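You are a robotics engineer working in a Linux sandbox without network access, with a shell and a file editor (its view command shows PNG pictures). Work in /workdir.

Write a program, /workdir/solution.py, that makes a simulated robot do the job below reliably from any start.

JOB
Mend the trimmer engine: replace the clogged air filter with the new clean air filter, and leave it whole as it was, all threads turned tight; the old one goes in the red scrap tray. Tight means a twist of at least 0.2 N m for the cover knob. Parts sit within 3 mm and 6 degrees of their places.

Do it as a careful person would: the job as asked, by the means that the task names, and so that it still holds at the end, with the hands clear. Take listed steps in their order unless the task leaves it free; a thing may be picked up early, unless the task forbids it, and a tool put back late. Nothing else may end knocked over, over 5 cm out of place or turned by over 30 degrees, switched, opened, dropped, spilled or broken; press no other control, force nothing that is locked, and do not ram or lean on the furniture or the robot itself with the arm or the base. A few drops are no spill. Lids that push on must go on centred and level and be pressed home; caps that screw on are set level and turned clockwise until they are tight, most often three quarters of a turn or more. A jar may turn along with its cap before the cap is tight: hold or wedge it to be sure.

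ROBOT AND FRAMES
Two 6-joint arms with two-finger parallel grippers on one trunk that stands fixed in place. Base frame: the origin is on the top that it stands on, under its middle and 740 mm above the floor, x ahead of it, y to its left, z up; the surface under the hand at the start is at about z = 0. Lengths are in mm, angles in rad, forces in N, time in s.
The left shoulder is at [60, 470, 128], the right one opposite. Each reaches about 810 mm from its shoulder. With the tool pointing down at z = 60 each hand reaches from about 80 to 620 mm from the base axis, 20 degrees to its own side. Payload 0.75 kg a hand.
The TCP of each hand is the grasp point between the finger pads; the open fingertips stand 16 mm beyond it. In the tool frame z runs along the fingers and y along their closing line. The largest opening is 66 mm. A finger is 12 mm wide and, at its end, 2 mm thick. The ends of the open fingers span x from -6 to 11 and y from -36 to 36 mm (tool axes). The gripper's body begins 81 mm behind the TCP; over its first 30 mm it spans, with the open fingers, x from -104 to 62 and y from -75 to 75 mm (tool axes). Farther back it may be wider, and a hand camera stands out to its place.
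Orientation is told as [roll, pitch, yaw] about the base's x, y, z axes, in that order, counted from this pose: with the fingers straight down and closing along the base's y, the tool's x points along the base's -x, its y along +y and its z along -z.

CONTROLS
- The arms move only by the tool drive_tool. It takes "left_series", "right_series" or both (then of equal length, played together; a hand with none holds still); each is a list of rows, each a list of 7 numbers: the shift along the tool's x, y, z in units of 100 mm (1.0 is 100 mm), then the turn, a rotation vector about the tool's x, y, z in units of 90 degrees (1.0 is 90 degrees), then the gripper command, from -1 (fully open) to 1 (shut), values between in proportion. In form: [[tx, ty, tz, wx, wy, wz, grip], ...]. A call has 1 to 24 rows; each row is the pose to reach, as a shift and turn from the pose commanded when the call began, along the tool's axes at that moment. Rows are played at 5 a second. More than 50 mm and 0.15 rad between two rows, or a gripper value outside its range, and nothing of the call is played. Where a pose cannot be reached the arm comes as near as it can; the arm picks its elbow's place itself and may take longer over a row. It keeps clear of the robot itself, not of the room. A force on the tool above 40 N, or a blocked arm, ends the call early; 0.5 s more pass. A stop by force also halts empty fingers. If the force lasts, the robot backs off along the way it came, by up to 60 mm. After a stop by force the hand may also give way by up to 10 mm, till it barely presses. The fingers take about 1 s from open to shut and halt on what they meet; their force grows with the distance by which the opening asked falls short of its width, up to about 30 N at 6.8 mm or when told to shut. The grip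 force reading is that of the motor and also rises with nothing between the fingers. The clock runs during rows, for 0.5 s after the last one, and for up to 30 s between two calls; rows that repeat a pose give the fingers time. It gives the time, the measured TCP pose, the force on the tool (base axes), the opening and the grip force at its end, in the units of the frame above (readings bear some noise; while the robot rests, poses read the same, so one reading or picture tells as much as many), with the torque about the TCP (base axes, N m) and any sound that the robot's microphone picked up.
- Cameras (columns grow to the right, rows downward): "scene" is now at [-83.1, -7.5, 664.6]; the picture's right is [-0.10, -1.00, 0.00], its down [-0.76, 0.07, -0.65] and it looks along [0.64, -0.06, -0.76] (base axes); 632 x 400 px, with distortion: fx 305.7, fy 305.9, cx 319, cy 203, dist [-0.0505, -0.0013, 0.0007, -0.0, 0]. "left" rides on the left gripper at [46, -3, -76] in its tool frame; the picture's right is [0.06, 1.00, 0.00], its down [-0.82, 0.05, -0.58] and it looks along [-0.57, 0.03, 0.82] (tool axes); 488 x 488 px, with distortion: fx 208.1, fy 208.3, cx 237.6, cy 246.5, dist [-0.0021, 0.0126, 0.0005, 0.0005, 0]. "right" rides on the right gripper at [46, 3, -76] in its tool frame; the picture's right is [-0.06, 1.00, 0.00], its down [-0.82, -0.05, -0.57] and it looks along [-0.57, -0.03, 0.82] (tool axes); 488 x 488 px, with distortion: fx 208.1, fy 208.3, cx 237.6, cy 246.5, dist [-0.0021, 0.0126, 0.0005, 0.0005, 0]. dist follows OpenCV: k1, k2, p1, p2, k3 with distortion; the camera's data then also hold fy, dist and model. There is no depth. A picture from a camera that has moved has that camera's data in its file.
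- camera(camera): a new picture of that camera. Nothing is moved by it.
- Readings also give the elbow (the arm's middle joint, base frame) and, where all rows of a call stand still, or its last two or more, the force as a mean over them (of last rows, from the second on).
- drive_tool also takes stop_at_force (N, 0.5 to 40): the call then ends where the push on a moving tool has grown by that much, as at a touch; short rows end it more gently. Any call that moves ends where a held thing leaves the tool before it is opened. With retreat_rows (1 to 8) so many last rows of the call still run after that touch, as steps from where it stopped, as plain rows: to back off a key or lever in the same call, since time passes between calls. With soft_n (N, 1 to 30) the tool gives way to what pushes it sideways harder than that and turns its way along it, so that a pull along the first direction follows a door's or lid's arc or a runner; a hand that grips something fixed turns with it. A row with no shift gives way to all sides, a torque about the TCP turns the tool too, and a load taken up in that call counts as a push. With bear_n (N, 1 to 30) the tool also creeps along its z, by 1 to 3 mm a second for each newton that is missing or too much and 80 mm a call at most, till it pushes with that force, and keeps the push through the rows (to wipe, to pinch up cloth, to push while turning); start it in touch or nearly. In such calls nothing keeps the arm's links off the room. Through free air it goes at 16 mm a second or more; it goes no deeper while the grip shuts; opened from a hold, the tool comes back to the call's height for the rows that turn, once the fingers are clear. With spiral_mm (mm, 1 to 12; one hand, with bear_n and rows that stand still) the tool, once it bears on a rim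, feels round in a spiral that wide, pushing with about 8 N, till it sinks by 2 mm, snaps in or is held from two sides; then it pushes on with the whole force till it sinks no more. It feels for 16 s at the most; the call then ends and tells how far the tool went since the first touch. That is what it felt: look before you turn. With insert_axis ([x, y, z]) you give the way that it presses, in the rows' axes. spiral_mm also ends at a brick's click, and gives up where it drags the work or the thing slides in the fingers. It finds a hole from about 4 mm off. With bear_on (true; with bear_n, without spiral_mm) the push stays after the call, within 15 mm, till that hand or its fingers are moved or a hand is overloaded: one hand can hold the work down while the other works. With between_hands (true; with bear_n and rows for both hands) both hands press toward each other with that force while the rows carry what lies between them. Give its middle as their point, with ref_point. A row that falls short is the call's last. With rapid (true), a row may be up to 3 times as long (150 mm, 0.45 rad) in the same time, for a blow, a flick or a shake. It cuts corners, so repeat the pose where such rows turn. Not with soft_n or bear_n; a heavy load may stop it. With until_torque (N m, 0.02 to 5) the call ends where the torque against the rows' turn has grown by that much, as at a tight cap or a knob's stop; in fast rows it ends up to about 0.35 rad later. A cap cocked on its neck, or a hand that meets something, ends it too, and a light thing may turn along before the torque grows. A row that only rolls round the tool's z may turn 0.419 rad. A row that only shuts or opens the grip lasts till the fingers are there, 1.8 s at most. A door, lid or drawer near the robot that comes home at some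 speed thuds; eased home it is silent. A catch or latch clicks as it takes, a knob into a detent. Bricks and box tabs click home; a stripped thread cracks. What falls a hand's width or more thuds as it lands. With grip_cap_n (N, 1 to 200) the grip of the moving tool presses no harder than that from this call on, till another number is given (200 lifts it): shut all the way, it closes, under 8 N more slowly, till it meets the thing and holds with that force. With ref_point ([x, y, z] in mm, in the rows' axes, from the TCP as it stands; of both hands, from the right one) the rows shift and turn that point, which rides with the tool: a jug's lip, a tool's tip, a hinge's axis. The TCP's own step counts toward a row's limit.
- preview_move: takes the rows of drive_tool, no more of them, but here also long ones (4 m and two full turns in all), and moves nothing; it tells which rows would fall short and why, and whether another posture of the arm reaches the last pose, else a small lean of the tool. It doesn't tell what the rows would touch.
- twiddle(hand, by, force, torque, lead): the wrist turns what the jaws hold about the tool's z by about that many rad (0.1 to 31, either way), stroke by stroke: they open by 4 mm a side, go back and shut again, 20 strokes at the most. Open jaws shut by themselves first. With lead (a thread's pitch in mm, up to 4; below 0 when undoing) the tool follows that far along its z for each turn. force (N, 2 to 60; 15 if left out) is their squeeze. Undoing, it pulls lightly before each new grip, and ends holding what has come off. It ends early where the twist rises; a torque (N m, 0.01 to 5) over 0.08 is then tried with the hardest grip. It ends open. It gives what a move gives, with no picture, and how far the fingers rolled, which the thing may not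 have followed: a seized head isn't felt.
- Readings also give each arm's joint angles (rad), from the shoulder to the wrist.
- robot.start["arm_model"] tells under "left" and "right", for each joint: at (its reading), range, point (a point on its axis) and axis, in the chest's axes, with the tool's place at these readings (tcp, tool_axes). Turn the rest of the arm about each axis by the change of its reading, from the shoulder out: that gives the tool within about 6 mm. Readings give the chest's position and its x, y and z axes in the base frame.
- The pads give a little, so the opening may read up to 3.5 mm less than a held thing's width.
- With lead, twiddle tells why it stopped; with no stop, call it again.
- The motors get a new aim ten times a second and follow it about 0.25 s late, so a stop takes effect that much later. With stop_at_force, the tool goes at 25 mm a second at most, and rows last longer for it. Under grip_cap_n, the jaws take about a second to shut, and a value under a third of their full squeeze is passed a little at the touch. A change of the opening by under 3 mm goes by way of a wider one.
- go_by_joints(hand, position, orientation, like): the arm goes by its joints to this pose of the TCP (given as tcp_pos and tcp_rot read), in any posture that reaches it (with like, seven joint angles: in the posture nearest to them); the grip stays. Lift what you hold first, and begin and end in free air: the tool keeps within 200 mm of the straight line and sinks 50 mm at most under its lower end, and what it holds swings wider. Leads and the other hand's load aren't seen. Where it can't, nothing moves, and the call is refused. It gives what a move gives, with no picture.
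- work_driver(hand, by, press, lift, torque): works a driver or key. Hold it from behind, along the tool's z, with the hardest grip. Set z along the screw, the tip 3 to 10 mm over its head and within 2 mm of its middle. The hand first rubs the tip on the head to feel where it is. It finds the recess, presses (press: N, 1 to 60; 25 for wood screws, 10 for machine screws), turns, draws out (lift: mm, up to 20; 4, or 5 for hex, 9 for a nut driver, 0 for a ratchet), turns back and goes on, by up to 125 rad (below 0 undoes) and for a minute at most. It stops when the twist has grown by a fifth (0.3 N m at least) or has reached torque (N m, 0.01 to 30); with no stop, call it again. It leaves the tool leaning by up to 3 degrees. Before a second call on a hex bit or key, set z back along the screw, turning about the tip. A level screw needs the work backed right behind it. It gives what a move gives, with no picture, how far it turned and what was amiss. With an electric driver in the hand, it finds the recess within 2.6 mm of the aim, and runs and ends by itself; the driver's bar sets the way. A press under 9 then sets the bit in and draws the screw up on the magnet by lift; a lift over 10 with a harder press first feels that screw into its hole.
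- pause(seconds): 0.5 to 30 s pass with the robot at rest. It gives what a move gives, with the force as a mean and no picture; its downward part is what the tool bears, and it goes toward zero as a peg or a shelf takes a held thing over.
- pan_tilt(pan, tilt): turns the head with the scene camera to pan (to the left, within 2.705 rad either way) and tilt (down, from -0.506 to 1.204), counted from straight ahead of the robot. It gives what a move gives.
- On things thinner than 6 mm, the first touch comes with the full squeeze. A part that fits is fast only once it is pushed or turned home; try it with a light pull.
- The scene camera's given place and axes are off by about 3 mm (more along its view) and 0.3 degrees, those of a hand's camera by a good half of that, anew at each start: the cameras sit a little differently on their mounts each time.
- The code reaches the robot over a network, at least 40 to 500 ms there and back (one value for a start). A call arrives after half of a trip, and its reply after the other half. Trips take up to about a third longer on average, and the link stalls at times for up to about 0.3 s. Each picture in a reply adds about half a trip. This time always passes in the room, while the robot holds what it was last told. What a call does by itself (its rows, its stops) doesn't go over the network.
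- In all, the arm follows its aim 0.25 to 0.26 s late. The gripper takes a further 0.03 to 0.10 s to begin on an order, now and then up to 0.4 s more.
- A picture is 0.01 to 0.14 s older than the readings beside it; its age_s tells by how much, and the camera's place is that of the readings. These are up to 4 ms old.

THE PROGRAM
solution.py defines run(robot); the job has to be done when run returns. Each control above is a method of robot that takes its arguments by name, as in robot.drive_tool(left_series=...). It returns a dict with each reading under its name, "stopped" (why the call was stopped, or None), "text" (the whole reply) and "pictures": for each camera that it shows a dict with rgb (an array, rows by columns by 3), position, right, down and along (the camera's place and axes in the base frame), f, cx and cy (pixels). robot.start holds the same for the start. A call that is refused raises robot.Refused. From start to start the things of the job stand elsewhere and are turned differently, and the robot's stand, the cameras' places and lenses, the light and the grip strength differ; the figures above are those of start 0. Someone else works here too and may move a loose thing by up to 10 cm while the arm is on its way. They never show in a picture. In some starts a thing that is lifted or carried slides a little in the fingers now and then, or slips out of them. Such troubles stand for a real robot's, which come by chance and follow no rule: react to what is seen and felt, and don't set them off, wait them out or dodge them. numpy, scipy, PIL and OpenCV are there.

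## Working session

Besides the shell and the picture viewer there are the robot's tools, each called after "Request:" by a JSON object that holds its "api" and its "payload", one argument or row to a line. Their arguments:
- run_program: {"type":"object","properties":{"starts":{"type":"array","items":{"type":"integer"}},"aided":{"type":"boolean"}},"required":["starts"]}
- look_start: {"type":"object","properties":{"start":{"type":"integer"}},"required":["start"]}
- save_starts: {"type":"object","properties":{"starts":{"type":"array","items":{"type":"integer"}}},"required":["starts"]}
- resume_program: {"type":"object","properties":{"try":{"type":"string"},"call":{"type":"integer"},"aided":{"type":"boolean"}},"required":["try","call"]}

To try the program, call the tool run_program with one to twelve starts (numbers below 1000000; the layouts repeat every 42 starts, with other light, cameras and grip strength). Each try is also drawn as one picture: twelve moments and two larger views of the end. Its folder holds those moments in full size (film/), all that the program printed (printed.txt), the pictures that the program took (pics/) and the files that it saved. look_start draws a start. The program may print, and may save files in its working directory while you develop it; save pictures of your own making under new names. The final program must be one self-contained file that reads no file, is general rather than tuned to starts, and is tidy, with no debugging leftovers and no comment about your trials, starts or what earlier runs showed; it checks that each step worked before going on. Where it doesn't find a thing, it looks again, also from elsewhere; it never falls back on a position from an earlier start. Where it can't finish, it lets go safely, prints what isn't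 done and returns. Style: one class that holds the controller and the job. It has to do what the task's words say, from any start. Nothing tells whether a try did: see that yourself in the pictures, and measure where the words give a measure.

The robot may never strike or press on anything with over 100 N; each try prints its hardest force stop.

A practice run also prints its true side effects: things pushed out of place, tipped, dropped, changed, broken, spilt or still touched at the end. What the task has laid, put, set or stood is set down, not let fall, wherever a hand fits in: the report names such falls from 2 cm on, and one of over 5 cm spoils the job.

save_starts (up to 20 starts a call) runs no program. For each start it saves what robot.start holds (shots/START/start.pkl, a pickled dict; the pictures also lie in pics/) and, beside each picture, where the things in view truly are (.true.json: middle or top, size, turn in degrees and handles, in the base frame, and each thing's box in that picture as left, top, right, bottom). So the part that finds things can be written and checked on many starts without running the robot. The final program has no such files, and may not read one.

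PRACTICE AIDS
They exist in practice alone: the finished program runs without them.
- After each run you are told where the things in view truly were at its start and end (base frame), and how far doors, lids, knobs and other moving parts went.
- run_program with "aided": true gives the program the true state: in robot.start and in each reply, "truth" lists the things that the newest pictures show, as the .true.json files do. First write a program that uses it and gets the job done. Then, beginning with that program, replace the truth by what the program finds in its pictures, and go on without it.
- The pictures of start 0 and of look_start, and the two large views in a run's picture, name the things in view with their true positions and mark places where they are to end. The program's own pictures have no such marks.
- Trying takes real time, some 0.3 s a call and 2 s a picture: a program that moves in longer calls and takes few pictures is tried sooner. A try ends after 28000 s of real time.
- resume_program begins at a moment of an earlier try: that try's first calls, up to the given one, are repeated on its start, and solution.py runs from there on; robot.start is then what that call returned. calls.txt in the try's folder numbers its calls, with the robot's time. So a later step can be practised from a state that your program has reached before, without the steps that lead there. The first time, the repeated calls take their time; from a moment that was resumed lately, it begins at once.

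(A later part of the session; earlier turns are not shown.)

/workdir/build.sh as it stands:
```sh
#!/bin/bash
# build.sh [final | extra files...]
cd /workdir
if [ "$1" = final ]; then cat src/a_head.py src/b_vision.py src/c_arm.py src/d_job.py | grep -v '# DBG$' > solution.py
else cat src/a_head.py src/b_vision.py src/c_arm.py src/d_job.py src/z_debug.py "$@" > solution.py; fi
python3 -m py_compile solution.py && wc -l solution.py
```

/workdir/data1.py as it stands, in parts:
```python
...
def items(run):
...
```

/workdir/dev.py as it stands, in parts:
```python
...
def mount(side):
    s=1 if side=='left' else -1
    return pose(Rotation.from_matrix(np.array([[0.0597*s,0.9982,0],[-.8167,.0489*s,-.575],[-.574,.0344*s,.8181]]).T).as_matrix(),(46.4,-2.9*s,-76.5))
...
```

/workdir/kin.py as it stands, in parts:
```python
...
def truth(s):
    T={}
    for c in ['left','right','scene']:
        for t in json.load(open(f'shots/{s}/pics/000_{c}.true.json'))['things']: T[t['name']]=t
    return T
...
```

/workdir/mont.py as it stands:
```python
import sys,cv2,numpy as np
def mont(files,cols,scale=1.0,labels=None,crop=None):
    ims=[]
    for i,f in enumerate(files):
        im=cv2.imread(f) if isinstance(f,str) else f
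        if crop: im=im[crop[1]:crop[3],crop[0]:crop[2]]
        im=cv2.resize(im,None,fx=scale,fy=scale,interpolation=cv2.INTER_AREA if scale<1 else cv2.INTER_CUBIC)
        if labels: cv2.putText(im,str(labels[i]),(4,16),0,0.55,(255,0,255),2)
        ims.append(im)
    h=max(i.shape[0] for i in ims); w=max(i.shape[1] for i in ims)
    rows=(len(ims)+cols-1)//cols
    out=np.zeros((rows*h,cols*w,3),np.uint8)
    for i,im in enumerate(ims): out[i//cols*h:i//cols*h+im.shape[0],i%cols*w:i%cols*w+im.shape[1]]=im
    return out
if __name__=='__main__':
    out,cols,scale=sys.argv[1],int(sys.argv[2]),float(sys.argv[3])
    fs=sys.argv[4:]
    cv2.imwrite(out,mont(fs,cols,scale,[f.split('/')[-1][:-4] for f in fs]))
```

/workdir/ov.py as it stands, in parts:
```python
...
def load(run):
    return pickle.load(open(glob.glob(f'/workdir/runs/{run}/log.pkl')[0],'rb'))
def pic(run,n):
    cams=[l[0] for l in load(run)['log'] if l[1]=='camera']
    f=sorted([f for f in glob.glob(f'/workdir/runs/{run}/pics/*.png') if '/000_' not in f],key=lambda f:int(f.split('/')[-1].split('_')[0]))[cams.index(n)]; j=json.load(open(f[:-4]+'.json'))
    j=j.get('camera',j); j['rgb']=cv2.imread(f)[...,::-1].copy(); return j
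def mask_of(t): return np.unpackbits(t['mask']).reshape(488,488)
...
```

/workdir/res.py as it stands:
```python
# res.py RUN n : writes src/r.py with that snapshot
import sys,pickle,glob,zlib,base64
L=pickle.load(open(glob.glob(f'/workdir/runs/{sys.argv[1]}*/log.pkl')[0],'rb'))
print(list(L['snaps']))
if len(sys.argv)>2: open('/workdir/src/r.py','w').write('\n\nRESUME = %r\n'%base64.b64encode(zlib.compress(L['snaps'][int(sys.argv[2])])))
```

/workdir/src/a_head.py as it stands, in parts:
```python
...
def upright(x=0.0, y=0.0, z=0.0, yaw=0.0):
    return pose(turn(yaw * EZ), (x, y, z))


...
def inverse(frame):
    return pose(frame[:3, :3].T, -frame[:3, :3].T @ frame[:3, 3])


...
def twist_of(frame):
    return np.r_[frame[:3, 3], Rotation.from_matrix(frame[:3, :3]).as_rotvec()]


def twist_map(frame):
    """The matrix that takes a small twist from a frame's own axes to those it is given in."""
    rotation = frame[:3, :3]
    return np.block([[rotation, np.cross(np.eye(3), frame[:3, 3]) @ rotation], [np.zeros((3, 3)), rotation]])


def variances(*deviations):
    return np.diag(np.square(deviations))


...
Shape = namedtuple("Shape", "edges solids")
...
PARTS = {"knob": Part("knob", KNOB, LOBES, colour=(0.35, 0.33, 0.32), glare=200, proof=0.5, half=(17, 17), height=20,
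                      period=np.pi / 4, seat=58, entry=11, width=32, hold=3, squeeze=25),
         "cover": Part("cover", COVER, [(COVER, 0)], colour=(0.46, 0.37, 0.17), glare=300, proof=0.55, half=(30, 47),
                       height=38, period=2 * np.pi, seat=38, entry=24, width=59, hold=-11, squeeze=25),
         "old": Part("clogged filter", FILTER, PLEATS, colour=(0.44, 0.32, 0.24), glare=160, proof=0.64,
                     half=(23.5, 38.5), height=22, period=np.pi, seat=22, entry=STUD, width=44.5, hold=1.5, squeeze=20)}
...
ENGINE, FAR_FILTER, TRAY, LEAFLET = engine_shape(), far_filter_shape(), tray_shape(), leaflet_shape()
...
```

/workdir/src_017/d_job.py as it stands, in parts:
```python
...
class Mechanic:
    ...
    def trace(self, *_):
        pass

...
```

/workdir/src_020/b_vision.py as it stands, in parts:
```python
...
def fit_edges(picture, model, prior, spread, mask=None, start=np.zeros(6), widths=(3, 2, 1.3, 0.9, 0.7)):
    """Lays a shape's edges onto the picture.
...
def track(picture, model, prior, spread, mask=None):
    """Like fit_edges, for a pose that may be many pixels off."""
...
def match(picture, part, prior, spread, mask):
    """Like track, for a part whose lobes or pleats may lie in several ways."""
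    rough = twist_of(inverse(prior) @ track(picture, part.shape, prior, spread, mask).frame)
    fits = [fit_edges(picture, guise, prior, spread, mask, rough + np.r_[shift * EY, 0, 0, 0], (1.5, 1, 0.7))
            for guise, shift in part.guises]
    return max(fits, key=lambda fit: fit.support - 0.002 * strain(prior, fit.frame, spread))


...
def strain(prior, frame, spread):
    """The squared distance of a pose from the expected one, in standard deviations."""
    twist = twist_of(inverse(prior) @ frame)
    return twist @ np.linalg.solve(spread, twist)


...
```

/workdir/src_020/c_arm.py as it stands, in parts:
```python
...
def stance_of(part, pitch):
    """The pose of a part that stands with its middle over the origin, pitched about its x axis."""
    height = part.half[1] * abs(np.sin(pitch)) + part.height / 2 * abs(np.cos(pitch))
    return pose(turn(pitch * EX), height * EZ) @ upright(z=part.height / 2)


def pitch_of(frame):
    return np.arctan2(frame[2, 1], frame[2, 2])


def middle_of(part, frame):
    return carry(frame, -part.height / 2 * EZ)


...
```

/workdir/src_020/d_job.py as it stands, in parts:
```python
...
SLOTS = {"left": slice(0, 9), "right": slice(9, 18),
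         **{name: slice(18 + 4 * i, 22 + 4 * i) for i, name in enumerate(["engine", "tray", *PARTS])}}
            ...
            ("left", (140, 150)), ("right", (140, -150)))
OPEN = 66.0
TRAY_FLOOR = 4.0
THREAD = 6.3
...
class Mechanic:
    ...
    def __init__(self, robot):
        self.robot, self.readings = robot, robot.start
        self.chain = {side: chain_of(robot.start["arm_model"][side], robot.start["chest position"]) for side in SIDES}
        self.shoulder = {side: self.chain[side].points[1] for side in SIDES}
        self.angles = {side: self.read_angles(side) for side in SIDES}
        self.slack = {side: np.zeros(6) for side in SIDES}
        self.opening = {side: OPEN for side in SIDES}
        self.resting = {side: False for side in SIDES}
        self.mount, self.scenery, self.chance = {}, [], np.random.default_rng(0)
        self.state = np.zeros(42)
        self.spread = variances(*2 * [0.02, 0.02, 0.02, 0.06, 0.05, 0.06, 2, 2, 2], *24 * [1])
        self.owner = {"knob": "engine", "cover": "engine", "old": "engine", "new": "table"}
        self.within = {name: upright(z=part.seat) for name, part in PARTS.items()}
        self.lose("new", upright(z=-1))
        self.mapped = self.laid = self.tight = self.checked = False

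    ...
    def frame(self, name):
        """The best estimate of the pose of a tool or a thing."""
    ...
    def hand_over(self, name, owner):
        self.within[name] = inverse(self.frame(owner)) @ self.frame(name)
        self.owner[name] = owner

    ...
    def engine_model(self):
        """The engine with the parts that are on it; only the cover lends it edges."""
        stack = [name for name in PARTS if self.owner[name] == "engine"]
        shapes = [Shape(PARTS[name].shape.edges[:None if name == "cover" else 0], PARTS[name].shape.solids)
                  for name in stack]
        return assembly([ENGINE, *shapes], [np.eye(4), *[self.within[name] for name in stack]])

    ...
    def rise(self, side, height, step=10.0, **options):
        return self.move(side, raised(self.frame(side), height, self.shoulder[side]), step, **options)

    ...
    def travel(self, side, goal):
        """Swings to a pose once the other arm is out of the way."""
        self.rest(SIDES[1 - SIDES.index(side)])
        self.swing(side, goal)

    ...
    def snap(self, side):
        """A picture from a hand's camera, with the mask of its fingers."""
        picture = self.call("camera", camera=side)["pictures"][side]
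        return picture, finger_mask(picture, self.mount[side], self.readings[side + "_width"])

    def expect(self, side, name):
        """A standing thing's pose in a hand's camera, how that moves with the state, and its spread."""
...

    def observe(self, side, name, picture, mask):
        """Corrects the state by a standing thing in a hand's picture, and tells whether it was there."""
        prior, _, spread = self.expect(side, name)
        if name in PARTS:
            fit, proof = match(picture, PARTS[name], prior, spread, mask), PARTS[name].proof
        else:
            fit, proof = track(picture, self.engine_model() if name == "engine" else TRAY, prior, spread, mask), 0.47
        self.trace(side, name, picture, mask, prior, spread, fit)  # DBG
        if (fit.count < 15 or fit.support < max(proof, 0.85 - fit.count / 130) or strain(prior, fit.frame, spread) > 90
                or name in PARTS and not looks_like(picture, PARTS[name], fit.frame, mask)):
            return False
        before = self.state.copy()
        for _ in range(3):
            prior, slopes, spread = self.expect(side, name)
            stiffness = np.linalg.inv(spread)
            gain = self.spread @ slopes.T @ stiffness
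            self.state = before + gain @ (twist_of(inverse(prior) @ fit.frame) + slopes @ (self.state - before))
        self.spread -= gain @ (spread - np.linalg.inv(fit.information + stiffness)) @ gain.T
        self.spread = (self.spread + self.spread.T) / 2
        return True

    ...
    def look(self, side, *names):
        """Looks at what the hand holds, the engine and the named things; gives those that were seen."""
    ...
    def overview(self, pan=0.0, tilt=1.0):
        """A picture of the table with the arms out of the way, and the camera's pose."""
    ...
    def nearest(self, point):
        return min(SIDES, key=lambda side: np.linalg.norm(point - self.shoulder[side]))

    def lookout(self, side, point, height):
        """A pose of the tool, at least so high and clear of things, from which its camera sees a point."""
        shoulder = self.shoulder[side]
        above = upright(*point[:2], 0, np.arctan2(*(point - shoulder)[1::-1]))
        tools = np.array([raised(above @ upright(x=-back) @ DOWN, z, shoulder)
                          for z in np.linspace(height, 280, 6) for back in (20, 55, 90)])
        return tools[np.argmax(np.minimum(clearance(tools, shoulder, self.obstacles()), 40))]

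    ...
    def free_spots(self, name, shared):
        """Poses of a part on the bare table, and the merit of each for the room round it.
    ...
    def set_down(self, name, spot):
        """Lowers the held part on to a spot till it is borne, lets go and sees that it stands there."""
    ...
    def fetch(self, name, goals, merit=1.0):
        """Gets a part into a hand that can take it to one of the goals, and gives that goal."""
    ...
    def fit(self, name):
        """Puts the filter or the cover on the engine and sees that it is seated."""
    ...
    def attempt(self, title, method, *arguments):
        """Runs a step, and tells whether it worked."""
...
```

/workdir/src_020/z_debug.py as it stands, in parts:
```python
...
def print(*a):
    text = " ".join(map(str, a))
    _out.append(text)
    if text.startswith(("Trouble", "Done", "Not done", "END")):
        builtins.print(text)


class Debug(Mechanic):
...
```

```bash
cd /workdir && cat > em6.py <<'EOF'
from ov import *
import os,time
def track2(picture, model, prior, spread, mask=None):
    def score(fit): return fit.support - 0.002 * strain(prior, fit.frame, spread)
    best=track(picture,model,prior,spread,mask)
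    root=np.linalg.cholesky(spread)
    for _ in range(2):
        if best.support>0.8 or best.count==0: break
        values,vectors=np.linalg.eigh(root.T@best.information@root+np.eye(6))
        here=twist_of(inverse(prior)@best.frame)
        steps=[k*root@vectors[:,i]/np.sqrt(values[i]) for i in range(2) for k in (-8,-4,4,8)]
        new=max([fit_edges(picture,model,prior,spread,mask,here+s,(1.3,.9,.7)) for s in steps],key=score)
        if score(new)<score(best)+.01: break
        best=new
    return best
for run in sorted(os.listdir('runs')):
    if run[:3] not in('019','020'): continue
    L=load(run)
    for t in L['traces']:
        if t['name']!='engine' or t['fit'][2]<15 or t['fit'][1]>0.66: continue
        c=pic(run,t['n']); mask=mask_of(t); m=Shape(np.vstack([ENGINE.edges,t['model'][0][854:]]),np.vstack([ENGINE.solids,t['model'][1][11:]]))
        f=track(c,m,t['prior'],t['spread'],mask)
        if f.support>.7: continue
        sh=twist_map(inverse(t['prior'])@inverse(L['mount'][t['side']])@upright(z=-120))
        wide=t['spread']+sh@variances(5,5,5,.04,.04,.04)@sh.T
        t0=time.time(); g=track(c,m,t['prior'],wide,mask); h=track2(c,m,t['prior'],wide,mask); dt=time.time()-t0
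        tw=twist_of(inverse(f.frame)@h.frame)
        print(run[2:],t['n'],t['side'][0],'was %.2f now %.2f wide %.2f %.2f n %d'%(t['fit'][1],f.support,g.support,h.support,f.count),tw[:3].round(1),np.degrees(tw[3:]).round(1))
EOF
python3 em6.py
```

```text
9_start14 149 l was 0.63 now 0.67 wide 0.85 0.85 n 34 [0.9 3.1 2. ] [-1.4  0.5 -0.1]
9_start14 152 l was 0.60 now 0.47 wide 0.67 0.86 n 16 [ 0.9  1.7 -2.5] [-0.7  0.4  0.1]
9_start27 10 l was 0.30 now 0.29 wide 0.32 0.40 n 17 [2.9 0.8 2.4] [-0.4 -0.2  0.8]
9_start27 91 l was 0.48 now 0.67 wide 0.69 0.69 n 40 [ 2.  -1.6 -1. ] [-0.4 -0.1  0. ]
9_start35 10 l was 0.27 now 0.30 wide 0.33 0.33 n 65 [-2.2 -6.   0.1] [-2.  -1.1 -0.5]
9_start9 105 r was 0.62 now 0.63 wide 0.64 0.64 n 170 [ 0.  -0.1  0.1] [0.1 0.1 0.1]
9_start9 113 r was 0.64 now 0.61 wide 0.66 0.66 n 101 [ 0.1 -2.6 -0.2] [3.1 0.4 0.1]
0_start12 108 l was 0.60 now 0.58 wide 0.63 0.63 n 82 [-0.5  0.1 -0.7] [ 0.8 -0.4  0.4]
0_start14 156 l was 0.66 now 0.64 wide 0.82 0.82 n 33 [1.  3.2 1.8] [-1.5  0.5 -0.1]
0_start14 159 l was 0.62 now 0.46 wide 0.65 0.85 n 16 [ 0.7  1.7 -2.5] [-0.6  0.3  0.1]
0_start14 161 l was 0.61 now 0.47 wide 0.65 0.84 n 16 [ 0.8  1.8 -2.5] [-0.7  0.3  0.1]
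0_start14 163 l was 0.64 now 0.49 wide 0.65 0.85 n 18 [ 0.8  1.4 -2.1] [-0.2  0.3  0.2]
0_start17 10 l was 0.49 now 0.52 wide 0.61 0.95 n 36 [11.8 10.5  6.8] [ 2.4 -0.1  1.7]
0_start17 21 l was 0.63 now 0.67 wide 0.67 0.67 n 220 [ 0.1 -0.1 -0.3] [0.1 0.  0.1]
0_start17 31 l was 0.59 now 0.65 wide 0.65 0.65 n 185 [ 0.1  0.  -0.1] [0. 0. 0.]
0_start17 37 l was 0.59 now 0.60 wide 0.58 0.60 n 226 [-0.1 -0.2  0.1] [-0.1 -0.1 -0.2]
0_start17 39 l was 0.58 now 0.60 wide 0.62 0.62 n 184 [ 0.3 -0.1 -0.5] [0.1 0.1 0.2]
0_start17 42 l was 0.60 now 0.63 wide 0.63 0.63 n 289 [ 0.2 -0.2 -0.7] [ 0.3 -0.1  0.1]
0_start17 44 l was 0.65 now 0.68 wide 0.68 0.68 n 250 [ 0.  -0.2 -0.1] [0.2 0.1 0.1]
0_start17 48 l was 0.64 now 0.66 wide 0.68 0.68 n 204 [-0.1 -0.7 -0. ] [0.4 0.5 0.2]
0_start17 53 l was 0.63 now 0.66 wide 0.68 0.68 n 204 [-0.1 -0.2 -0. ] [ 0.2  0.4 -0. ]
0_start17 64 l was 0.63 now 0.69 wide 0.67 0.67 n 203 [-0.1 -0.8  0. ] [0.3 0.4 0.4]
0_start17 70 l was 0.65 now 0.66 wide 0.66 0.66 n 213 [-0.1 -0.1  0.1] [ 0.2  0.3 -0. ]
0_start17 88 l was 0.64 now 0.66 wide 0.66 0.66 n 223 [-0.1 -0.2 -0.1] [0.2 0.2 0. ]
0_start17 107 l was 0.66 now 0.65 wide 0.67 0.67 n 260 [ 0.   0.1 -0.1] [-0.1 -0.  -0. ]
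0_start17 176 l was 0.61 now 0.50 wide 0.87 0.87 n 32 [0.6 5.3 2.2] [-3.1  0.2  0.1]
0_start17 178 l was 0.65 now 0.53 wide 0.74 0.91 n 34 [ 1.3 -1.6 -2.1] [ 1.7 -0.   0.2]
0_start17 204 l was 0.59 now 0.57 wide 0.77 0.77 n 36 [ 2.2  1.4 -1.5] [0.4 0.5 0. ]
0_start17 215 l was 0.63 now 0.59 wide 0.81 0.81 n 34 [ 3.2  1.8 -2.8] [0.1 0.2 0. ]
0_start17 219 l was 0.65 now 0.63 wide 0.87 0.87 n 36 [ 2.7  1.  -1.5] [0.5 0.5 0.2]
0_start17 221 l was 0.38 now 0.40 wide 0.63 0.65 n 33 [ 4.7 -0.3 -2. ] [-0.5 -0.9  0.3]
0_start17 224 l was 0.61 now 0.63 wide 0.61 0.70 n 107 [ 0.4  0.2 -0.2] [-0.   0.6  0.3]
0_start17 304 l was 0.55 now 0.59 wide 0.59 0.59 n 163 [-0.   0.   0.1] [0.2 0.  0. ]
0_start17 306 l was 0.64 now 0.68 wide 0.70 0.70 n 168 [0.  0.2 0.3] [ 0.6  0.1 -0.1]
0_start17 308 l was 0.64 now 0.68 wide 0.70 0.70 n 164 [-0.1  0.1  0.2] [ 0.5  0.2 -0.1]
0_start17 310 l was 0.59 now 0.63 wide 0.64 0.64 n 168 [-0.2 -0.1  0.1] [0.2 0.2 0.1]
0_start17 314 l was 0.65 now 0.69 wide 0.69 0.69 n 158 [-0.1 -0.1  0.2] [0.2 0.1 0.3]
0_start17 323 l was 0.60 now 0.62 wide 0.63 0.63 n 237 [0.  0.1 0.3] [0.4 0.1 0.1]
0_start17 325 l was 0.60 now 0.64 wide 0.65 0.65 n 196 [0.  0.1 0. ] [ 0.3 -0.  -0. ]
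0_start17 327 l was 0.61 now 0.65 wide 0.65 0.65 n 167 [-0.1 -0.  -0. ] [ 0.1  0.1 -0. ]
0_start17 338 l was 0.64 now 0.68 wide 0.66 0.66 n 167 [-0.1  0.1  0.1] [0.3 0.2 0.1]
0_start17 344 l was 0.61 now 0.65 wide 0.66 0.66 n 164 [-0.1 -0.1  0.1] [-0.1  0.2  0. ]
0_start17 350 l was 0.61 now 0.64 wide 0.65 0.65 n 170 [-0.1 -0.   0. ] [ 0.   0.2 -0. ]
0_start17 357 l was 0.61 now 0.65 wide 0.65 0.65 n 162 [-0.1 -0.1  0. ] [-0.1  0.2 -0. ]
0_start17 364 l was 0.61 now 0.64 wide 0.64 0.64 n 167 [-0.1 -0.1  0.1] [0.  0.2 0. ]
0_start22 125 r was 0.64 now 0.66 wide 0.67 0.67 n 83 [ 0.6 -0.7  0.2] [0.2 0.1 0. ]
0_start22 127 r was 0.65 now 0.65 wide 0.67 0.67 n 83 [ 0.4 -0.2  0. ] [0.1 0.2 0. ]
0_start4 10 l was 0.08 now 0.07 wide 0.06 0.06 n 97 [ 0.9 11.6  2.3] [-0.9 -0.2  2.4]
0_start4 113 r was 0.54 now 0.65 wide 0.65 0.65 n 26 [-1.1 -2.4  1.9] [-0.5 -0.1  0.6]
0_start9 97 r was 0.56 now 0.63 wide 0.63 0.63 n 211 [ 0.  0. -0.] [-0.  0.  0.]
0_start9 99 r was 0.43 now 0.50 wide 0.66 0.66 n 140 [ 0.6  1.3 -0.2] [ 0.3  0.6 -0.5]
0_start9 108 r was 0.63 now 0.63 wide 0.64 0.64 n 161 [ 0.   0.1 -0.1] [-0.1  0.3  0.1]
0_start9 110 r was 0.53 now 0.56 wide 0.68 0.73 n 126 [-1.   4.4 -2.8] [-2.5  0.4 -0.7]
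0_start9 112 r was 0.65 now 0.65 wide 0.74 0.74 n 130 [-1.3  3.8 -3.8] [-2.   0.7 -0.4]
0_start9 115 r was 0.39 now 0.51 wide 0.78 0.78 n 100 [-0.1  4.3 -0. ] [-3.1  0.3 -0.9]
0_start9 124 r was 0.61 now 0.63 wide 0.63 0.63 n 169 [-0.  -0.1  0. ] [ 0.1 -0.2 -0. ]
0_start9 126 r was 0.53 now 0.51 wide 0.71 0.71 n 124 [-1.3  4.8 -2.5] [-2.5  0.4 -1.1]
0_start9 128 r was 0.64 now 0.63 wide 0.71 0.71 n 127 [ 0.1  2.6 -0.7] [-2.   0.4 -0.3]
0_start9 130 r was 0.65 now 0.62 wide 0.72 0.72 n 127 [-1.2  3.6 -4.1] [-1.7  0.6 -0.4]
0_start9 133 r was 0.39 now 0.50 wide 0.80 0.80 n 101 [ 0.   4.1 -0.5] [-3.1  0.3 -0.7]
0_start9 142 r was 0.63 now 0.64 wide 0.63 0.63 n 169 [-0.1 -0.1 -0. ] [ 0.1 -0.2 -0. ]
0_start9 144 r was 0.46 now 0.46 wide 0.72 0.72 n 123 [ 0.6  4.7 -2.1] [-2.2  0.2 -1.3]
0_start9 153 r was 0.64 now 0.63 wide 0.63 0.63 n 170 [-0.1 -0.1  0. ] [ 0.1 -0.2 -0. ]
0_start9 155 r was 0.44 now 0.43 wide 0.73 0.73 n 121 [ 0.6  5.  -2.6] [-2.5  0.1 -1.3]
```

```bash
cd /workdir && sed -n 275,400p runs/020_start17/debug.txt | grep -v "new/left" | cut -c1-200 | sed 's/ T new.*//; s/ TE .*//' | awk 'NR>14' | head -90
```

```text
    p171 engine/ sup 0.69 n 40 strain 1 [-0.43  0.01 -0.06] [ 0.11 -0.08 -0.06]
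    p171 new/table sup 0.83 n 193 strain 1 [ 0.22 -0.2  -0.3 ] [ 0.01  0.07 -0.02]
      =
    d172 t306 l to [355.  68.  50.] err [ 0.55  0.5  -2.6 ] [-0.12  0.03 -0.07] F [16.6, -17.8, -0.3] w 62.5 n 1 
    p173 engine/ sup 0.73 n 41 strain 0 [-0.07 -0.2   0.07] [ 0.07 -0.02 -0.  ]
    p173 new/table sup 0.84 n 190 strain 1 [ 0.02  0.27 -0.43] [ 0.15  0.1  -0.05]
      =
    d174 t309 l to [354.  69.  24.] err [ 0.18  2.04 -1.56] [-0.27 -0.   -0.1 ] F [3.7, -4.8, 2.2] w 62.5 n 5 
    d175 t310 l to [354.  69.  24.] err [-0.47  1.44 -3.28] [-0.43  0.29 -0.01] F [-12.2, 14.1, -0.1] w 62.5 n 1 
    p176 engine/ sup 0.61 n 32 strain 1 [ 0.05 -0.23  0.31] [ 0.16 -0.05 -0.01]
    p176 new/table sup 0.79 n 203 strain 2 [ 0.   -0.5   0.28] [ 0.38  0.06 -0.07]
      =
    d177 t311 l to [354.  69.  24.] err [ 0.25 -1.11  4.65] [ 0.09 -0.15  0.25] F [6.0, -5.9, -1.7] w 62.5 n 1 
    p178 engine/ sup 0.65 n 35 strain 2 [-0.15 -0.37  0.45] [ 0.1  -0.01 -0.01]
    p178 new/table sup 0.82 n 201 strain 1 [0.35 0.06 0.05] [ 0.18  0.06 -0.1 ]
      =
    d179 t313 l to [354.  69.  23.] err [ 0.57 -1.75  0.73] [ 0.34 -0.28  0.02] F [13.9, -16.5, -0.6] w 62.5 n 1 
    p180 engine/ sup 0.67 n 33 strain 1 [ 0.06 -0.13  0.12] [ 0.14 -0.04  0.01]
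    p180 new/table sup 0.82 n 202 strain 1 [-0.08 -0.24 -0.12] [0.24 0.08 0.04]
      =
    d181 t314 l to [354.  69.  23.] err [ 0.81  1.89 -2.29] [-0.42  0.16 -0.04] F [-0.3, 0.1, -3.8] w 62.5 n 1 
    p182 engine/ sup 0.71 n 31 strain 1 [ 0.13 -0.15  0.22] [ 0.12 -0.01  0.03]
    p182 new/table sup 0.81 n 202 strain 1 [-0.1  -0.13 -0.01] [ 0.32  0.07 -0.07]
      =
    d183 t316 l to [354.  69.  23.] err [ 1.57 -0.72  1.54] [ 0.1  -0.55  0.05] F [6.5, -7.1, -2.8] w 62.5 n 1 
    p184 engine/ sup 0.70 n 33 strain 1 [-0.02 -0.03  0.05] [ 0.11 -0.02  0.01]
    p184 new/table sup 0.79 n 202 strain 1 [ 0.2   0.03 -0.13] [ 0.28 -0.03  0.04]
      =
    d185 t317 l to [354.  69.  23.] err [-0.3   0.7  -1.49] [-0.14  0.45 -0.25] F [-5.8, 6.7, 1.7] w 62.5 n 1 
    p186 engine/ sup 0.71 n 32 strain 1 [ 0.16 -0.1   0.15] [ 0.11 -0.    0.05]
    p186 new/table sup 0.82 n 202 strain 0 [-0.01 -0.11 -0.03] [0.25 0.1  0.07]
      =
[lift_off left new] n=187 t=319
    d188 t321 l to [353.  70.  54.] err [-0.77  0.5  -4.91] [-0.23  0.76 -0.07] F [1.0, -0.5, -5.8] w 44.6 n 7 
    p189 engine/ sup 0.75 n 34 strain 0 [-0.05 -0.19  0.07] [ 0.05 -0.02 -0.  ]
      = inhand [4.12 0.5  0.5 ] [26.61  0.23]
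[thread_on new] n=189 t=321
    d191 t330 l to [212.  90. 230.] err [-2.31  1.81  5.27] [-0.53  0.46 -0.04] F [2.0, -9.9, 4.8] w 44.6 n 37 
    p192 engine/ sup 0.68 n 35 strain 1 [-1.32 -0.66 -0.44] [-0.06  0.05 -0.06]
      = new [-0.11 -2.18 76.22] [-2.02 -0.81] yaw 0.1 inhand [3.83 0.48 0.93] [28.82 -0.06]
    d193 t332 l to [212.  90. 217.] err [-0.14  1.52  2.39] [-0.24  0.32 -0.11] F [0.3, -0.4, 4.2] w 44.6 n 4 
    p194 engine/ sup 0.66 n 35 strain 1 [-0.45  0.36  0.22] [ 0.04 -0.02  0.01]
      = new [-1.07 -0.67 59.2 ] [ 0.06 -0.21] yaw 0.0 inhand [3.82 0.48 0.94] [29.03 -0.03]
    d195 t334 l to [212.  90. 217.] err [0.89 0.59 1.16] [ 0.01  0.56 -0.2 ] F [-0.3, 3.1, -0.1] w 44.6 n 1 
    p196 engine/ sup 0.66 n 34 strain 0 [-0.27 -0.03 -0.04] [0.   0.01 0.03]
      = new [-0.64  0.78 58.2 ] [ 0.44 -0.09] yaw 0.2 inhand [3.84 0.46 0.94] [29.13 -0.03]
    d197 t335 l to [212.  90. 214.] err [-1.01  1.59 -1.66] [ 0.43 -0.34  0.43] F [0.1, -1.3, 3.8] w 44.6 n 1 
    p198 engine/ sup 0.71 n 44 strain 0 [ 0.37  0.02 -0.11] [-0.02 -0.02  0.01]
      = new [-1.53 -1.35 52.99] [-0.25  0.65] yaw -0.2 inhand [3.87 0.45 0.91] [29.06  0.02]
    d199 t337 l to [212.  90. 213.] err [-0.68  0.39 -0.89] [-0.01 -0.12  0.42] F [0.1, -1.9, 2.9] w 44.6 n 1 
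    p200 engine/ sup 0.72 n 39 strain 0 [ 0.07 -0.02 -0.02] [-0.01 -0.02 -0.01]
      = new [-0.25 -0.75 52.1 ] [-0.19  0.12] yaw -0.4 inhand [3.86 0.43 0.93] [29.13 -0.08]
    d201 t338 l to [212.  90. 212.] err [ 0.92 -0.37 -0.1 ] [ 0.05  0.46 -0.56] F [-1.4, 3.0, -0.4] w 44.6 n 1 
    p202 engine/ sup 0.70 n 34 strain 1 [-0.21  0.03 -0.22] [-0.01  0.06  0.01]
      = new [ 0.16  0.95 52.02] [ 0.43 -0.21] yaw 0.5 inhand [3.87 0.43 0.93] [29.15 -0.02]
    d203 t340 l to [212.  90. 211.] err [-0.35 -0.21  1.64] [-0.27  0.03 -0.03] F [0.0, -1.3, -4.2] w 44.6 n 1 
    p204 engine/ sup 0.59 n 36 strain 0 [-0.04  0.08 -0.07] [ 0.    0.01 -0.01]
      = new [ 0.34 -0.38 53.15] [ 0.07 -0.23] yaw -0.1 inhand [3.82 0.49 0.94] [29.12 -0.01]
    ! 205 ["stopped in row 5 (left hand): the force on the tool changed by as much as was asked; the commanded pose now lies on the row's line"]
    d205 t342 l to [212.  90. 201.] err [-0.02  0.84  9.62] [-0.2   0.57  0.25] F [-1.7, 4.2, -2.4] w 44.6 n 9 STOP
    p206 engine/ sup 0.73 n 37 strain 0 [-0.02 -0.03 -0.03] [ 0.   -0.01 -0.02]
      = new [-0.81 -0.19 50.72] [ 0.61 -0.04] yaw -0.3 inhand [3.86 0.46 0.92] [29.08 -0.  ]
    ! 207 ["stopped in row 6 (left hand): the force on the tool changed by as much as was asked; the commanded pose now lies on the row's line"]
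    d207 t345 l to [212.  90. 201.] err [0.4  2.37 9.56] [0.21 0.38 0.02] F [-0.1, 3.0, -1.9] w 44.6 n 7 STOP
    p208 engine/ sup 0.73 n 38 strain 0 [-0.06 -0.07 -0.09] [ 0.01 -0.01 -0.02]
      = new [-2.38 -0.08 50.65] [0.31 0.22] yaw 0.1 inhand [3.89 0.46 0.9 ] [29.13  0.02]
    d209 t346 l to [212.  93. 218.] err [-1.15  0.32  2.96] [ 0.43 -0.68  0.12] F [-0.4, 1.8, -4.3] w 44.6 n 1 
    d210 t347 l to [212.  90. 217.] err [ 0.37 -1.35 -0.63] [ 0.47 -0.6   0.08] F [-1.6, 3.2, -0.5] w 44.6 n 1 
    p211 engine/ sup 0.72 n 35 strain 0 [0.   0.05 0.11] [ 0.02 -0.03 -0.  ]
      = new [ 1.24  0.65 56.25] [-0.64  0.42] yaw 0.2 inhand [3.88 0.44 0.91] [29.15 -0.02]
    d212 t349 l to [212.  90. 217.] err [ 1.34 -2.03 -3.76] [ 0.01 -0.23 -0.05] F [2.5, -11.0, 2.8] w 44.6 n 1 
    p213 engine/ sup 0.66 n 34 strain 0 [ 0.13 -0.07  0.09] [ 0.01 -0.04 -0.04]
      = new [ 1.67  1.75 53.16] [-0.3   0.03] yaw 0.1 inhand [3.88 0.44 0.92] [29.21  0.  ]
    d214 t350 l to [212.  90. 214.] err [ 0.39 -1.37  0.39] [ 0.06  0.22 -0.14] F [1.8, -10.1, 0.5] w 44.6 n 1 
    p215 engine/ sup 0.63 n 34 strain 0 [-0.03  0.09  0.09] [ 0.03 -0.02 -0.  ]
      = new [ 1.27  0.63 54.82] [ 0.23 -0.12] yaw 0.2 inhand [3.84 0.44 0.95] [29.2 -0.1]
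    d216 t352 l to [212.  90. 213.] err [0.01 0.42 1.3 ] [ 0.15  0.11 -0.32] F [1.6, -9.4, 2.8] w 44.6 n 1 
    p217 engine/ sup 0.68 n 35 strain 0 [-0.12  0.02 -0.12] [0.   0.03 0.02]
      = new [-0.42 -0.06 54.39] [ 0.12 -0.  ] yaw 0.3 inhand [3.87 0.44 0.93] [29.18 -0.06]
    d218 t355 l to [212.  90. 201.] err [-0.85 -1.96 -1.54] [-0.39  0.09  0.29] F [-0.3, -2.5, 4.6] w 44.6 n 9 
    p219 engine/ sup 0.65 n 37 strain 1 [-0.04 -0.07 -0.42] [-0.11 -0.03  0.03]
      = new [ 2.16 -0.45 39.76] [ 0.03 -0.05] yaw -0.5 inhand [3.89 0.42 0.94] [29.28  0.03]
    d220 t360 l to [212.  90. 155.] err [-0.13 -2.93  4.05] [-0.71  0.32 -0.17] F [-2.3, -2.9, 8.5] w 44.6 n 18 
    p221 engine/ sup 0.38 n 33 strain 1 [0.48 0.13 0.19] [-0.01 -0.06  0.09]
      = new [ 2.94  0.63 -0.63] [-1.21 -0.37] yaw -0.1 inhand [4.17 0.47 0.77] [30.58  0.36]
    d223 t363 l to [215.  89. 187.] err [ 0.18  0.03 -2.23] [ 0.34  0.1  -0.02] F [0.3, -1.9, -4.8] w 62.4 n 4 
    p224 engine/ sup 0.61 n 104 strain 22 [ 2.63  0.69 -1.62] [ 0.1  -0.35 -0.01]
    p224 new/engine sup 0.78 n 195 strain 5 [-1.88  0.15  3.01] [-0.1   1.11  0.17]
      = new [1.04 0.86 2.37] [-1.3   0.74] yaw 0.0
Trouble when trying to fit the clean filter: the clean filter isn't seated
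```

```bash
cd /workdir && rm -f v/a.png && python3 ov.py 020_start17 1.0 4 0,0,488,400 174 176 178 182 186 200 221 224
```

```text
Traceback (most recent call last):
  File "/workdir/ov.py", line 31, in <module>
    cv2.imwrite('/workdir/v/a.png',mont([overlay(run,L,int(n),s,crop) for n in a],cols,1,a))
                                         ~~~~~~~^^^^^^^^^^^^^^^^^^^^^
  File "/workdir/ov.py", line 23, in overlay
    c=pic(run,n); im=cv2.resize(c['rgb'][...,::-1],None,fx=s,fy=s,interpolation=cv2.INTER_CUBIC)
  File "/workdir/ov.py", line 12, in pic
    f=sorted([f for f in glob.glob(f'/workdir/runs/{run}/pics/*.png') if '/000_' not in f],key=lambda f:int(f.split('/')[-1].split('_')[0]))[cams.index(n)]; j=json.load(open(f[:-4]+'.json'))
                                                                                                                                             ~~~~~~~~~~^^^
ValueError: 174 is not in list
```

View /workdir/v/a.png

```text
The path /workdir/v/a.png does not exist. Please provide a valid path.
```

```bash
cd /workdir && rm -f v/a.png && python3 ov.py 020_start17 1.0 4 0,0,488,400 173 186 192 204 208 219 221 224
```

```text
(no output)
```

View /workdir/v/a.png

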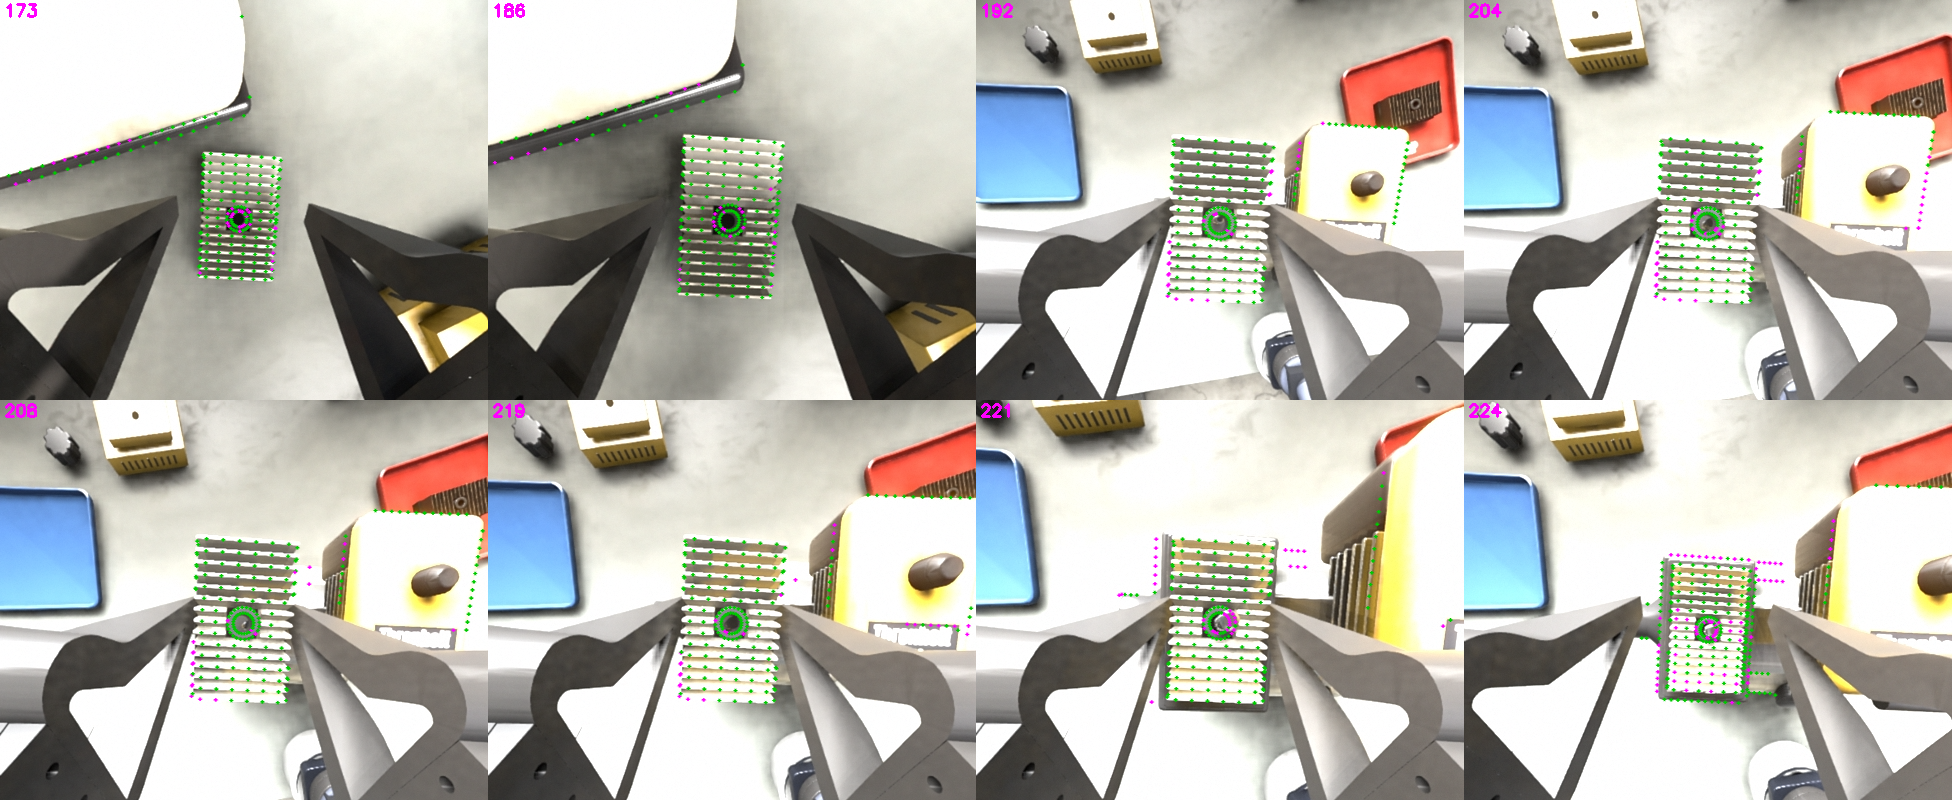

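```bash
cd /workdir && python3 - <<'EOF'
s=open('src/d_job.py').read()
old=s[s.index("    def observe(self"):s.index("        self.trace(side, name, picture, mask, prior, spread, fit)  # DBG\n        if (fit.count < 15")]
new='''    def locate(self, side, name, picture, mask):
        """The fit of a standing thing in a hand's picture.

        Where the engine fits clearly better without trust in the arm's offsets, that trust is given up.
        """
        prior, _, spread = self.expect(side, name)
        if name in PARTS:
            return match(picture, PARTS[name], prior, spread, mask)
        fit = track(picture, self.engine_model() if name == "engine" else TRAY, prior, spread, mask)
        if name == "engine" and fit.support < 0.7 and fit.count > 60:
            trusted = self.spread.copy()
            self.spread[SLOTS[side], SLOTS[side]] += variances(*OFFSETS) / 2
            second = track(picture, self.engine_model(), prior, self.expect(side, name)[2], mask)
            print("    wide", round(fit.support, 2), round(second.support, 2))  # DBG
            if second.support > max(fit.support + 0.1, 0.55):
                return second
            self.spread = trusted
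        return fit

    def observe(self, side, name, picture, mask):
        """Corrects the state by a standing thing in a hand's picture, and tells whether it was there."""
        fit, proof = self.locate(side, name, picture, mask), PARTS[name].proof if name in PARTS else 0.47
        prior, _, spread = self.expect(side, name)
'''
s=s.replace(old,new)
s=s.replace("self.spread = variances(*2 * [0.02, 0.02, 0.02, 0.06, 0.05, 0.06, 2, 2, 2], *24 * [1])","self.spread = variances(*2 * OFFSETS, *24 * [1])")
s=s.replace("OPEN = 66.0\n","OFFSETS = (0.02, 0.02, 0.02, 0.06, 0.05, 0.06, 2, 2, 2)\nOPEN = 66.0\n")
open('src/d_job.py','w').write(s)
EOF
grep -n STEP runs/020_start22/debug.txt | cut -c1-90; grep -n STEP runs/020_start33/debug.txt | cut -c1-90; python3 res.py 020_start33; head -c 600 runs/020_start33/calls.txt; cat shots/3/*scene*.true.json 2>/dev/null | head -c 600; ls shots/3 shots/3/pics | head -20
```

```text
1:STEP find the engine and the trays at n=0 t=0 cpu=0 wall=0
5:STEP find the clean filter at n=6 t=6 cpu=4 wall=13
13:STEP undo the knob at n=10 t=13 cpu=7 wall=26
79:STEP lay the knob aside at n=67 t=117 cpu=15 wall=184
94:STEP lay the cover aside at n=75 t=132 cpu=16 wall=207
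125:STEP put the clogged filter in the red tray at n=93 t=162 cpu=20 wall=249
206:STEP fit the clean filter at n=139 t=237 cpu=30 wall=363
295:STEP fit the cover at n=183 t=291 cpu=39 wall=473
367:STEP start the knob on its thread at n=220 t=336 cpu=46 wall=556
406:STEP tighten the knob at n=242 t=377 cpu=51 wall=619
475:STEP check the red tray at n=305 t=493 cpu=58 wall=788
482:STEP bring the arms to rest at n=308 t=501 cpu=61 wall=797
1:STEP find the engine and the trays at n=0 t=0 cpu=1 wall=0
5:STEP find the clean filter at n=6 t=10 cpu=3 wall=15
13:STEP undo the knob at n=10 t=17 cpu=7 wall=31
90:STEP lay the knob aside at n=77 t=146 cpu=16 wall=214
105:STEP lay the cover aside at n=85 t=163 cpu=17 wall=236
136:STEP put the clogged filter in the red tray at n=104 t=198 cpu=21 wall=282
191:STEP fit the clean filter at n=138 t=249 cpu=26 wall=368
258:STEP fit the cover at n=173 t=307 cpu=33 wall=469
310:STEP start the knob on its thread at n=198 t=346 cpu=38 wall=536
366:STEP tighten the knob at n=229 t=405 cpu=46 wall=626
431:STEP check the red tray at n=287 t=521 cpu=53 wall=780
438:STEP bring the arms to rest at n=290 t=529 cpu=55 wall=789
[0, 6, 10, 77, 85, 104, 138, 173, 198, 229, 287, 290]
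1 3.3 s drive_tool
2 3.7 s camera
3 7.7 s drive_tool
4 8.0 s camera
5 9.5 s pan_tilt
6 9.8 s camera
7 13.6 s pan_tilt
8 13.8 s camera
9 17.0 s drive_tool
10 17.2 s camera
11 25.0 s drive_tool
12 27.6 s drive_tool
13 27.9 s camera
14 29.7 s drive_tool
15 29.9 s camera
16 32.4 s drive_tool
17 33.4 s drive_tool
18 33.6 s camera
19 34.2 s camera
20 36.0 s drive_tool
21 37.6 s drive_tool
22 41.2 s drive_tool
23 42.4 s drive_tool
24 46.0 s drive_tool
25 46.2 s camera
26 48.1 s drive_tool
27 49.9 s drive_tool
28 53.5 s drive_tool
29 54.9 s drive_tool
30 58.5 s drive_tool
31 58.8 s camera
32 60.8 s drshots/3:
pics
start.pkl

shots/3/pics:
000_left.json
000_left.png
000_left.true.json
000_right.json
000_right.png
000_right.true.json
000_scene.json
000_scene.png
000_scene.true.json
```

```bash
cd /workdir && python3 res.py 020_start33 138 && cat > src/x2.py <<'EOF'


TAGS = dict(knob="cover knob", cover="filter cover", old="clogged air filter", new="clean air filter")


def _flip(self, name, pitch):
    part, (spots, merits) = PARTS[name], self.free_spots(name, False)
    pick = np.isin(np.arange(len(spots)) // 16, self.chance.permutation(len(spots) // 16)[:4])
    goals = [spots[pick] @ upright(z=-part.height) @ stance_of(part, sign * pitch) for sign in (1, -1)]
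    self.set_down(name, self.fetch(name, np.vstack(goals), np.hstack([merits[pick]] * 2)))


def _shots(self, name):
    middle = middle_of(PARTS[name], self.frame(name))
    side = self.nearest(middle)
    base = self.lookout(side, middle, 75 + 2 * middle[2])
    for yaw in (0, 1.2, -1.2):
        self.travel(side, upright(*middle[:2], 0, yaw) @ upright(*-middle[:2]) @ base)
        picture, mask = self.snap(side)
        self.observe(side, "engine", picture, mask)
        camera = self.frame(side) @ self.mount[side]
        self.traces.append(dict(n=self.n, side=side, name=name, mask=np.packbits(mask), prior=inverse(camera) @ self.frame(name), spread=None, fit=(inverse(camera) @ self.frame(name), 0, 0, 0), model=None, owner="shot", camera=camera, truth=self.truth.get(TAGS[name])))
        print("Done shot", name, self.n, round(pitch_of(self.frame(name)), 2), middle.round(), {k: v for k, v in self.truth.get(TAGS[name], {}).items() if k not in ("name", "box", "size")} if yaw == 0 else "")


def _lost(self, name):
    print("Trouble ignored", name, self.n)


def _lift(self, side, name):
    self.hand_over(name, side)
    self.rise(side, 35, 5)
    print("Done lift", name, name in self.look(side))


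def _mend(self):
    for name in ("new", "knob", "cover"):
        self.attempt("shots", _shots, self, name)
        for pitch in (1.5, np.pi):
            if not self.attempt(f"flip {name} {pitch}", _flip, self, name, pitch):
                self.attempt("back", self.draw_back)
                break
            self.attempt("shots", _shots, self, name)
    self.overview()


Debug.mend, Debug.lost_sight, Debug.lift_off = _mend, _lost, _lift
EOF
./build.sh src/r.py src/x2.py
```

```text
[0, 6, 10, 77, 85, 104, 138, 173, 198, 229, 287, 290]
1869 solution.py
```

Request:
{"api": "resume_program", "payload": {
  "try": "020_start33",
  "call": 138,
  "aided": true
}}

```text
start 33: the program ran to its end; ended at 550 s after 159 calls; force stops 0; side effects: none; picture: runs/021_start33/film.png
truly, at the start (base frame, mm): trimmer engine middle [270.0, -7.0, 99.0], turned -63.0 degrees; clean air filter middle [250.0, 271.0, 15.0], turned 128.0 degrees; filter cover middle [248.0, 41.0, 157.0], turned -63.0 degrees; cover knob middle [248.0, 41.0, 186.0], turned -63.0 degrees; scrap tray top [260.0, -269.0, 4.0], turned -100.0 degrees; blue spares tray middle [245.0, 300.0, 6.0], turned -106.0 degrees; red scrap tray middle [260.0, -269.0, 6.0], turned -100.0 degrees; engine leaflet middle [477.0, -390.0, 133.0], turned -89.0 degrees
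truly, at the end (base frame, mm): trimmer engine middle [270.0, -7.0, 99.0], turned -63.0 degrees; clean air filter middle [86.0, -188.0, 11.0], turned -89.0 degrees; filter cover middle [480.0, 230.0, 19.0], turned -21.0 degrees; cover knob middle [424.0, 293.0, 10.0], turned 22.0 degrees; clogged air filter middle [258.0, -271.0, 15.0], turned -8.0 degrees; scrap tray top [260.0, -269.0, 4.0], turned -100.0 degrees; engine leaflet middle [477.0, -390.0, 133.0], turned -89.0 degrees; blue spares tray middle [245.0, 300.0, 6.0], turned -106.0 degrees; red scrap tray middle [260.0, -269.0, 6.0], turned -100.0 degrees; blue t-shirt middle [346.0, 646.0, 2.0], its own corners (two of the hem, then the upper outer ends) [[179.0, 415.0, 2.0], [512.0, 415.0, 2.0], [598.0, 761.0, 3.0], [94.0, 761.0, 3.0]], the middle of its top edge [346.0, 849.0, 2.0], 100% lying open
Done shot new 141 0.0 [256. 270.  15.] {'centre': [250.0, 271.0, 15.0], 'yaw': 128.0, 'tilt': 0, 'foot_top_z': [4.0, 26.0]}
Done shot new 143 0.0 [256. 270.  15.] 
Done shot new 146 0.0 [256. 270.  15.] 
Done lift new True
Done lift new True
Done lift new True
Done lift new True
Done lift new True
Trouble when trying to flip new 1.5: the clean filter doesn't get to a hand that can place it
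Done shot knob 237 0.0 [430. 290.   9.] {'centre': [424.0, 293.0, 10.0], 'yaw': 22.0, 'tilt': 0, 'foot_top_z': [0.0, 20.0]}
Done shot knob 239 0.0 [430. 290.   9.] 
Done shot knob 241 0.0 [430. 290.   9.] 
Trouble when trying to flip knob 1.5: there is no way to carry the knob
Done shot cover 245 0.0 [470. 190.  19.] {'centre': [464.0, 194.0, 19.0], 'yaw': 0.0, 'tilt': 0, 'foot_top_z': [0.0, 38.0]}
Done shot cover 247 0.0 [470. 190.  19.] 
Done shot cover 250 0.0 [470. 190.  19.] 
Done lift cover True
Trouble ignored cover 274
Done shot cover 276 -1.57 [471. 190.  47.] {'centre': [480.0, 230.0, 19.0], 'yaw': -21.0, 'tilt': 180, 'foot_top_z': [0.0, 38.0]}
Done shot cover 278 -1.57 [471. 190.  47.] 
Done shot cover 281 -1.57 [471. 190.  47.] 
Trouble ignored cover 284
Trouble ignored cover 286
Trouble ignored cover 288
Trouble when trying to flip cover 3.141592653589793: the fingers didn't close on the cover
END t 549.1 calls 297 cpu 48
```

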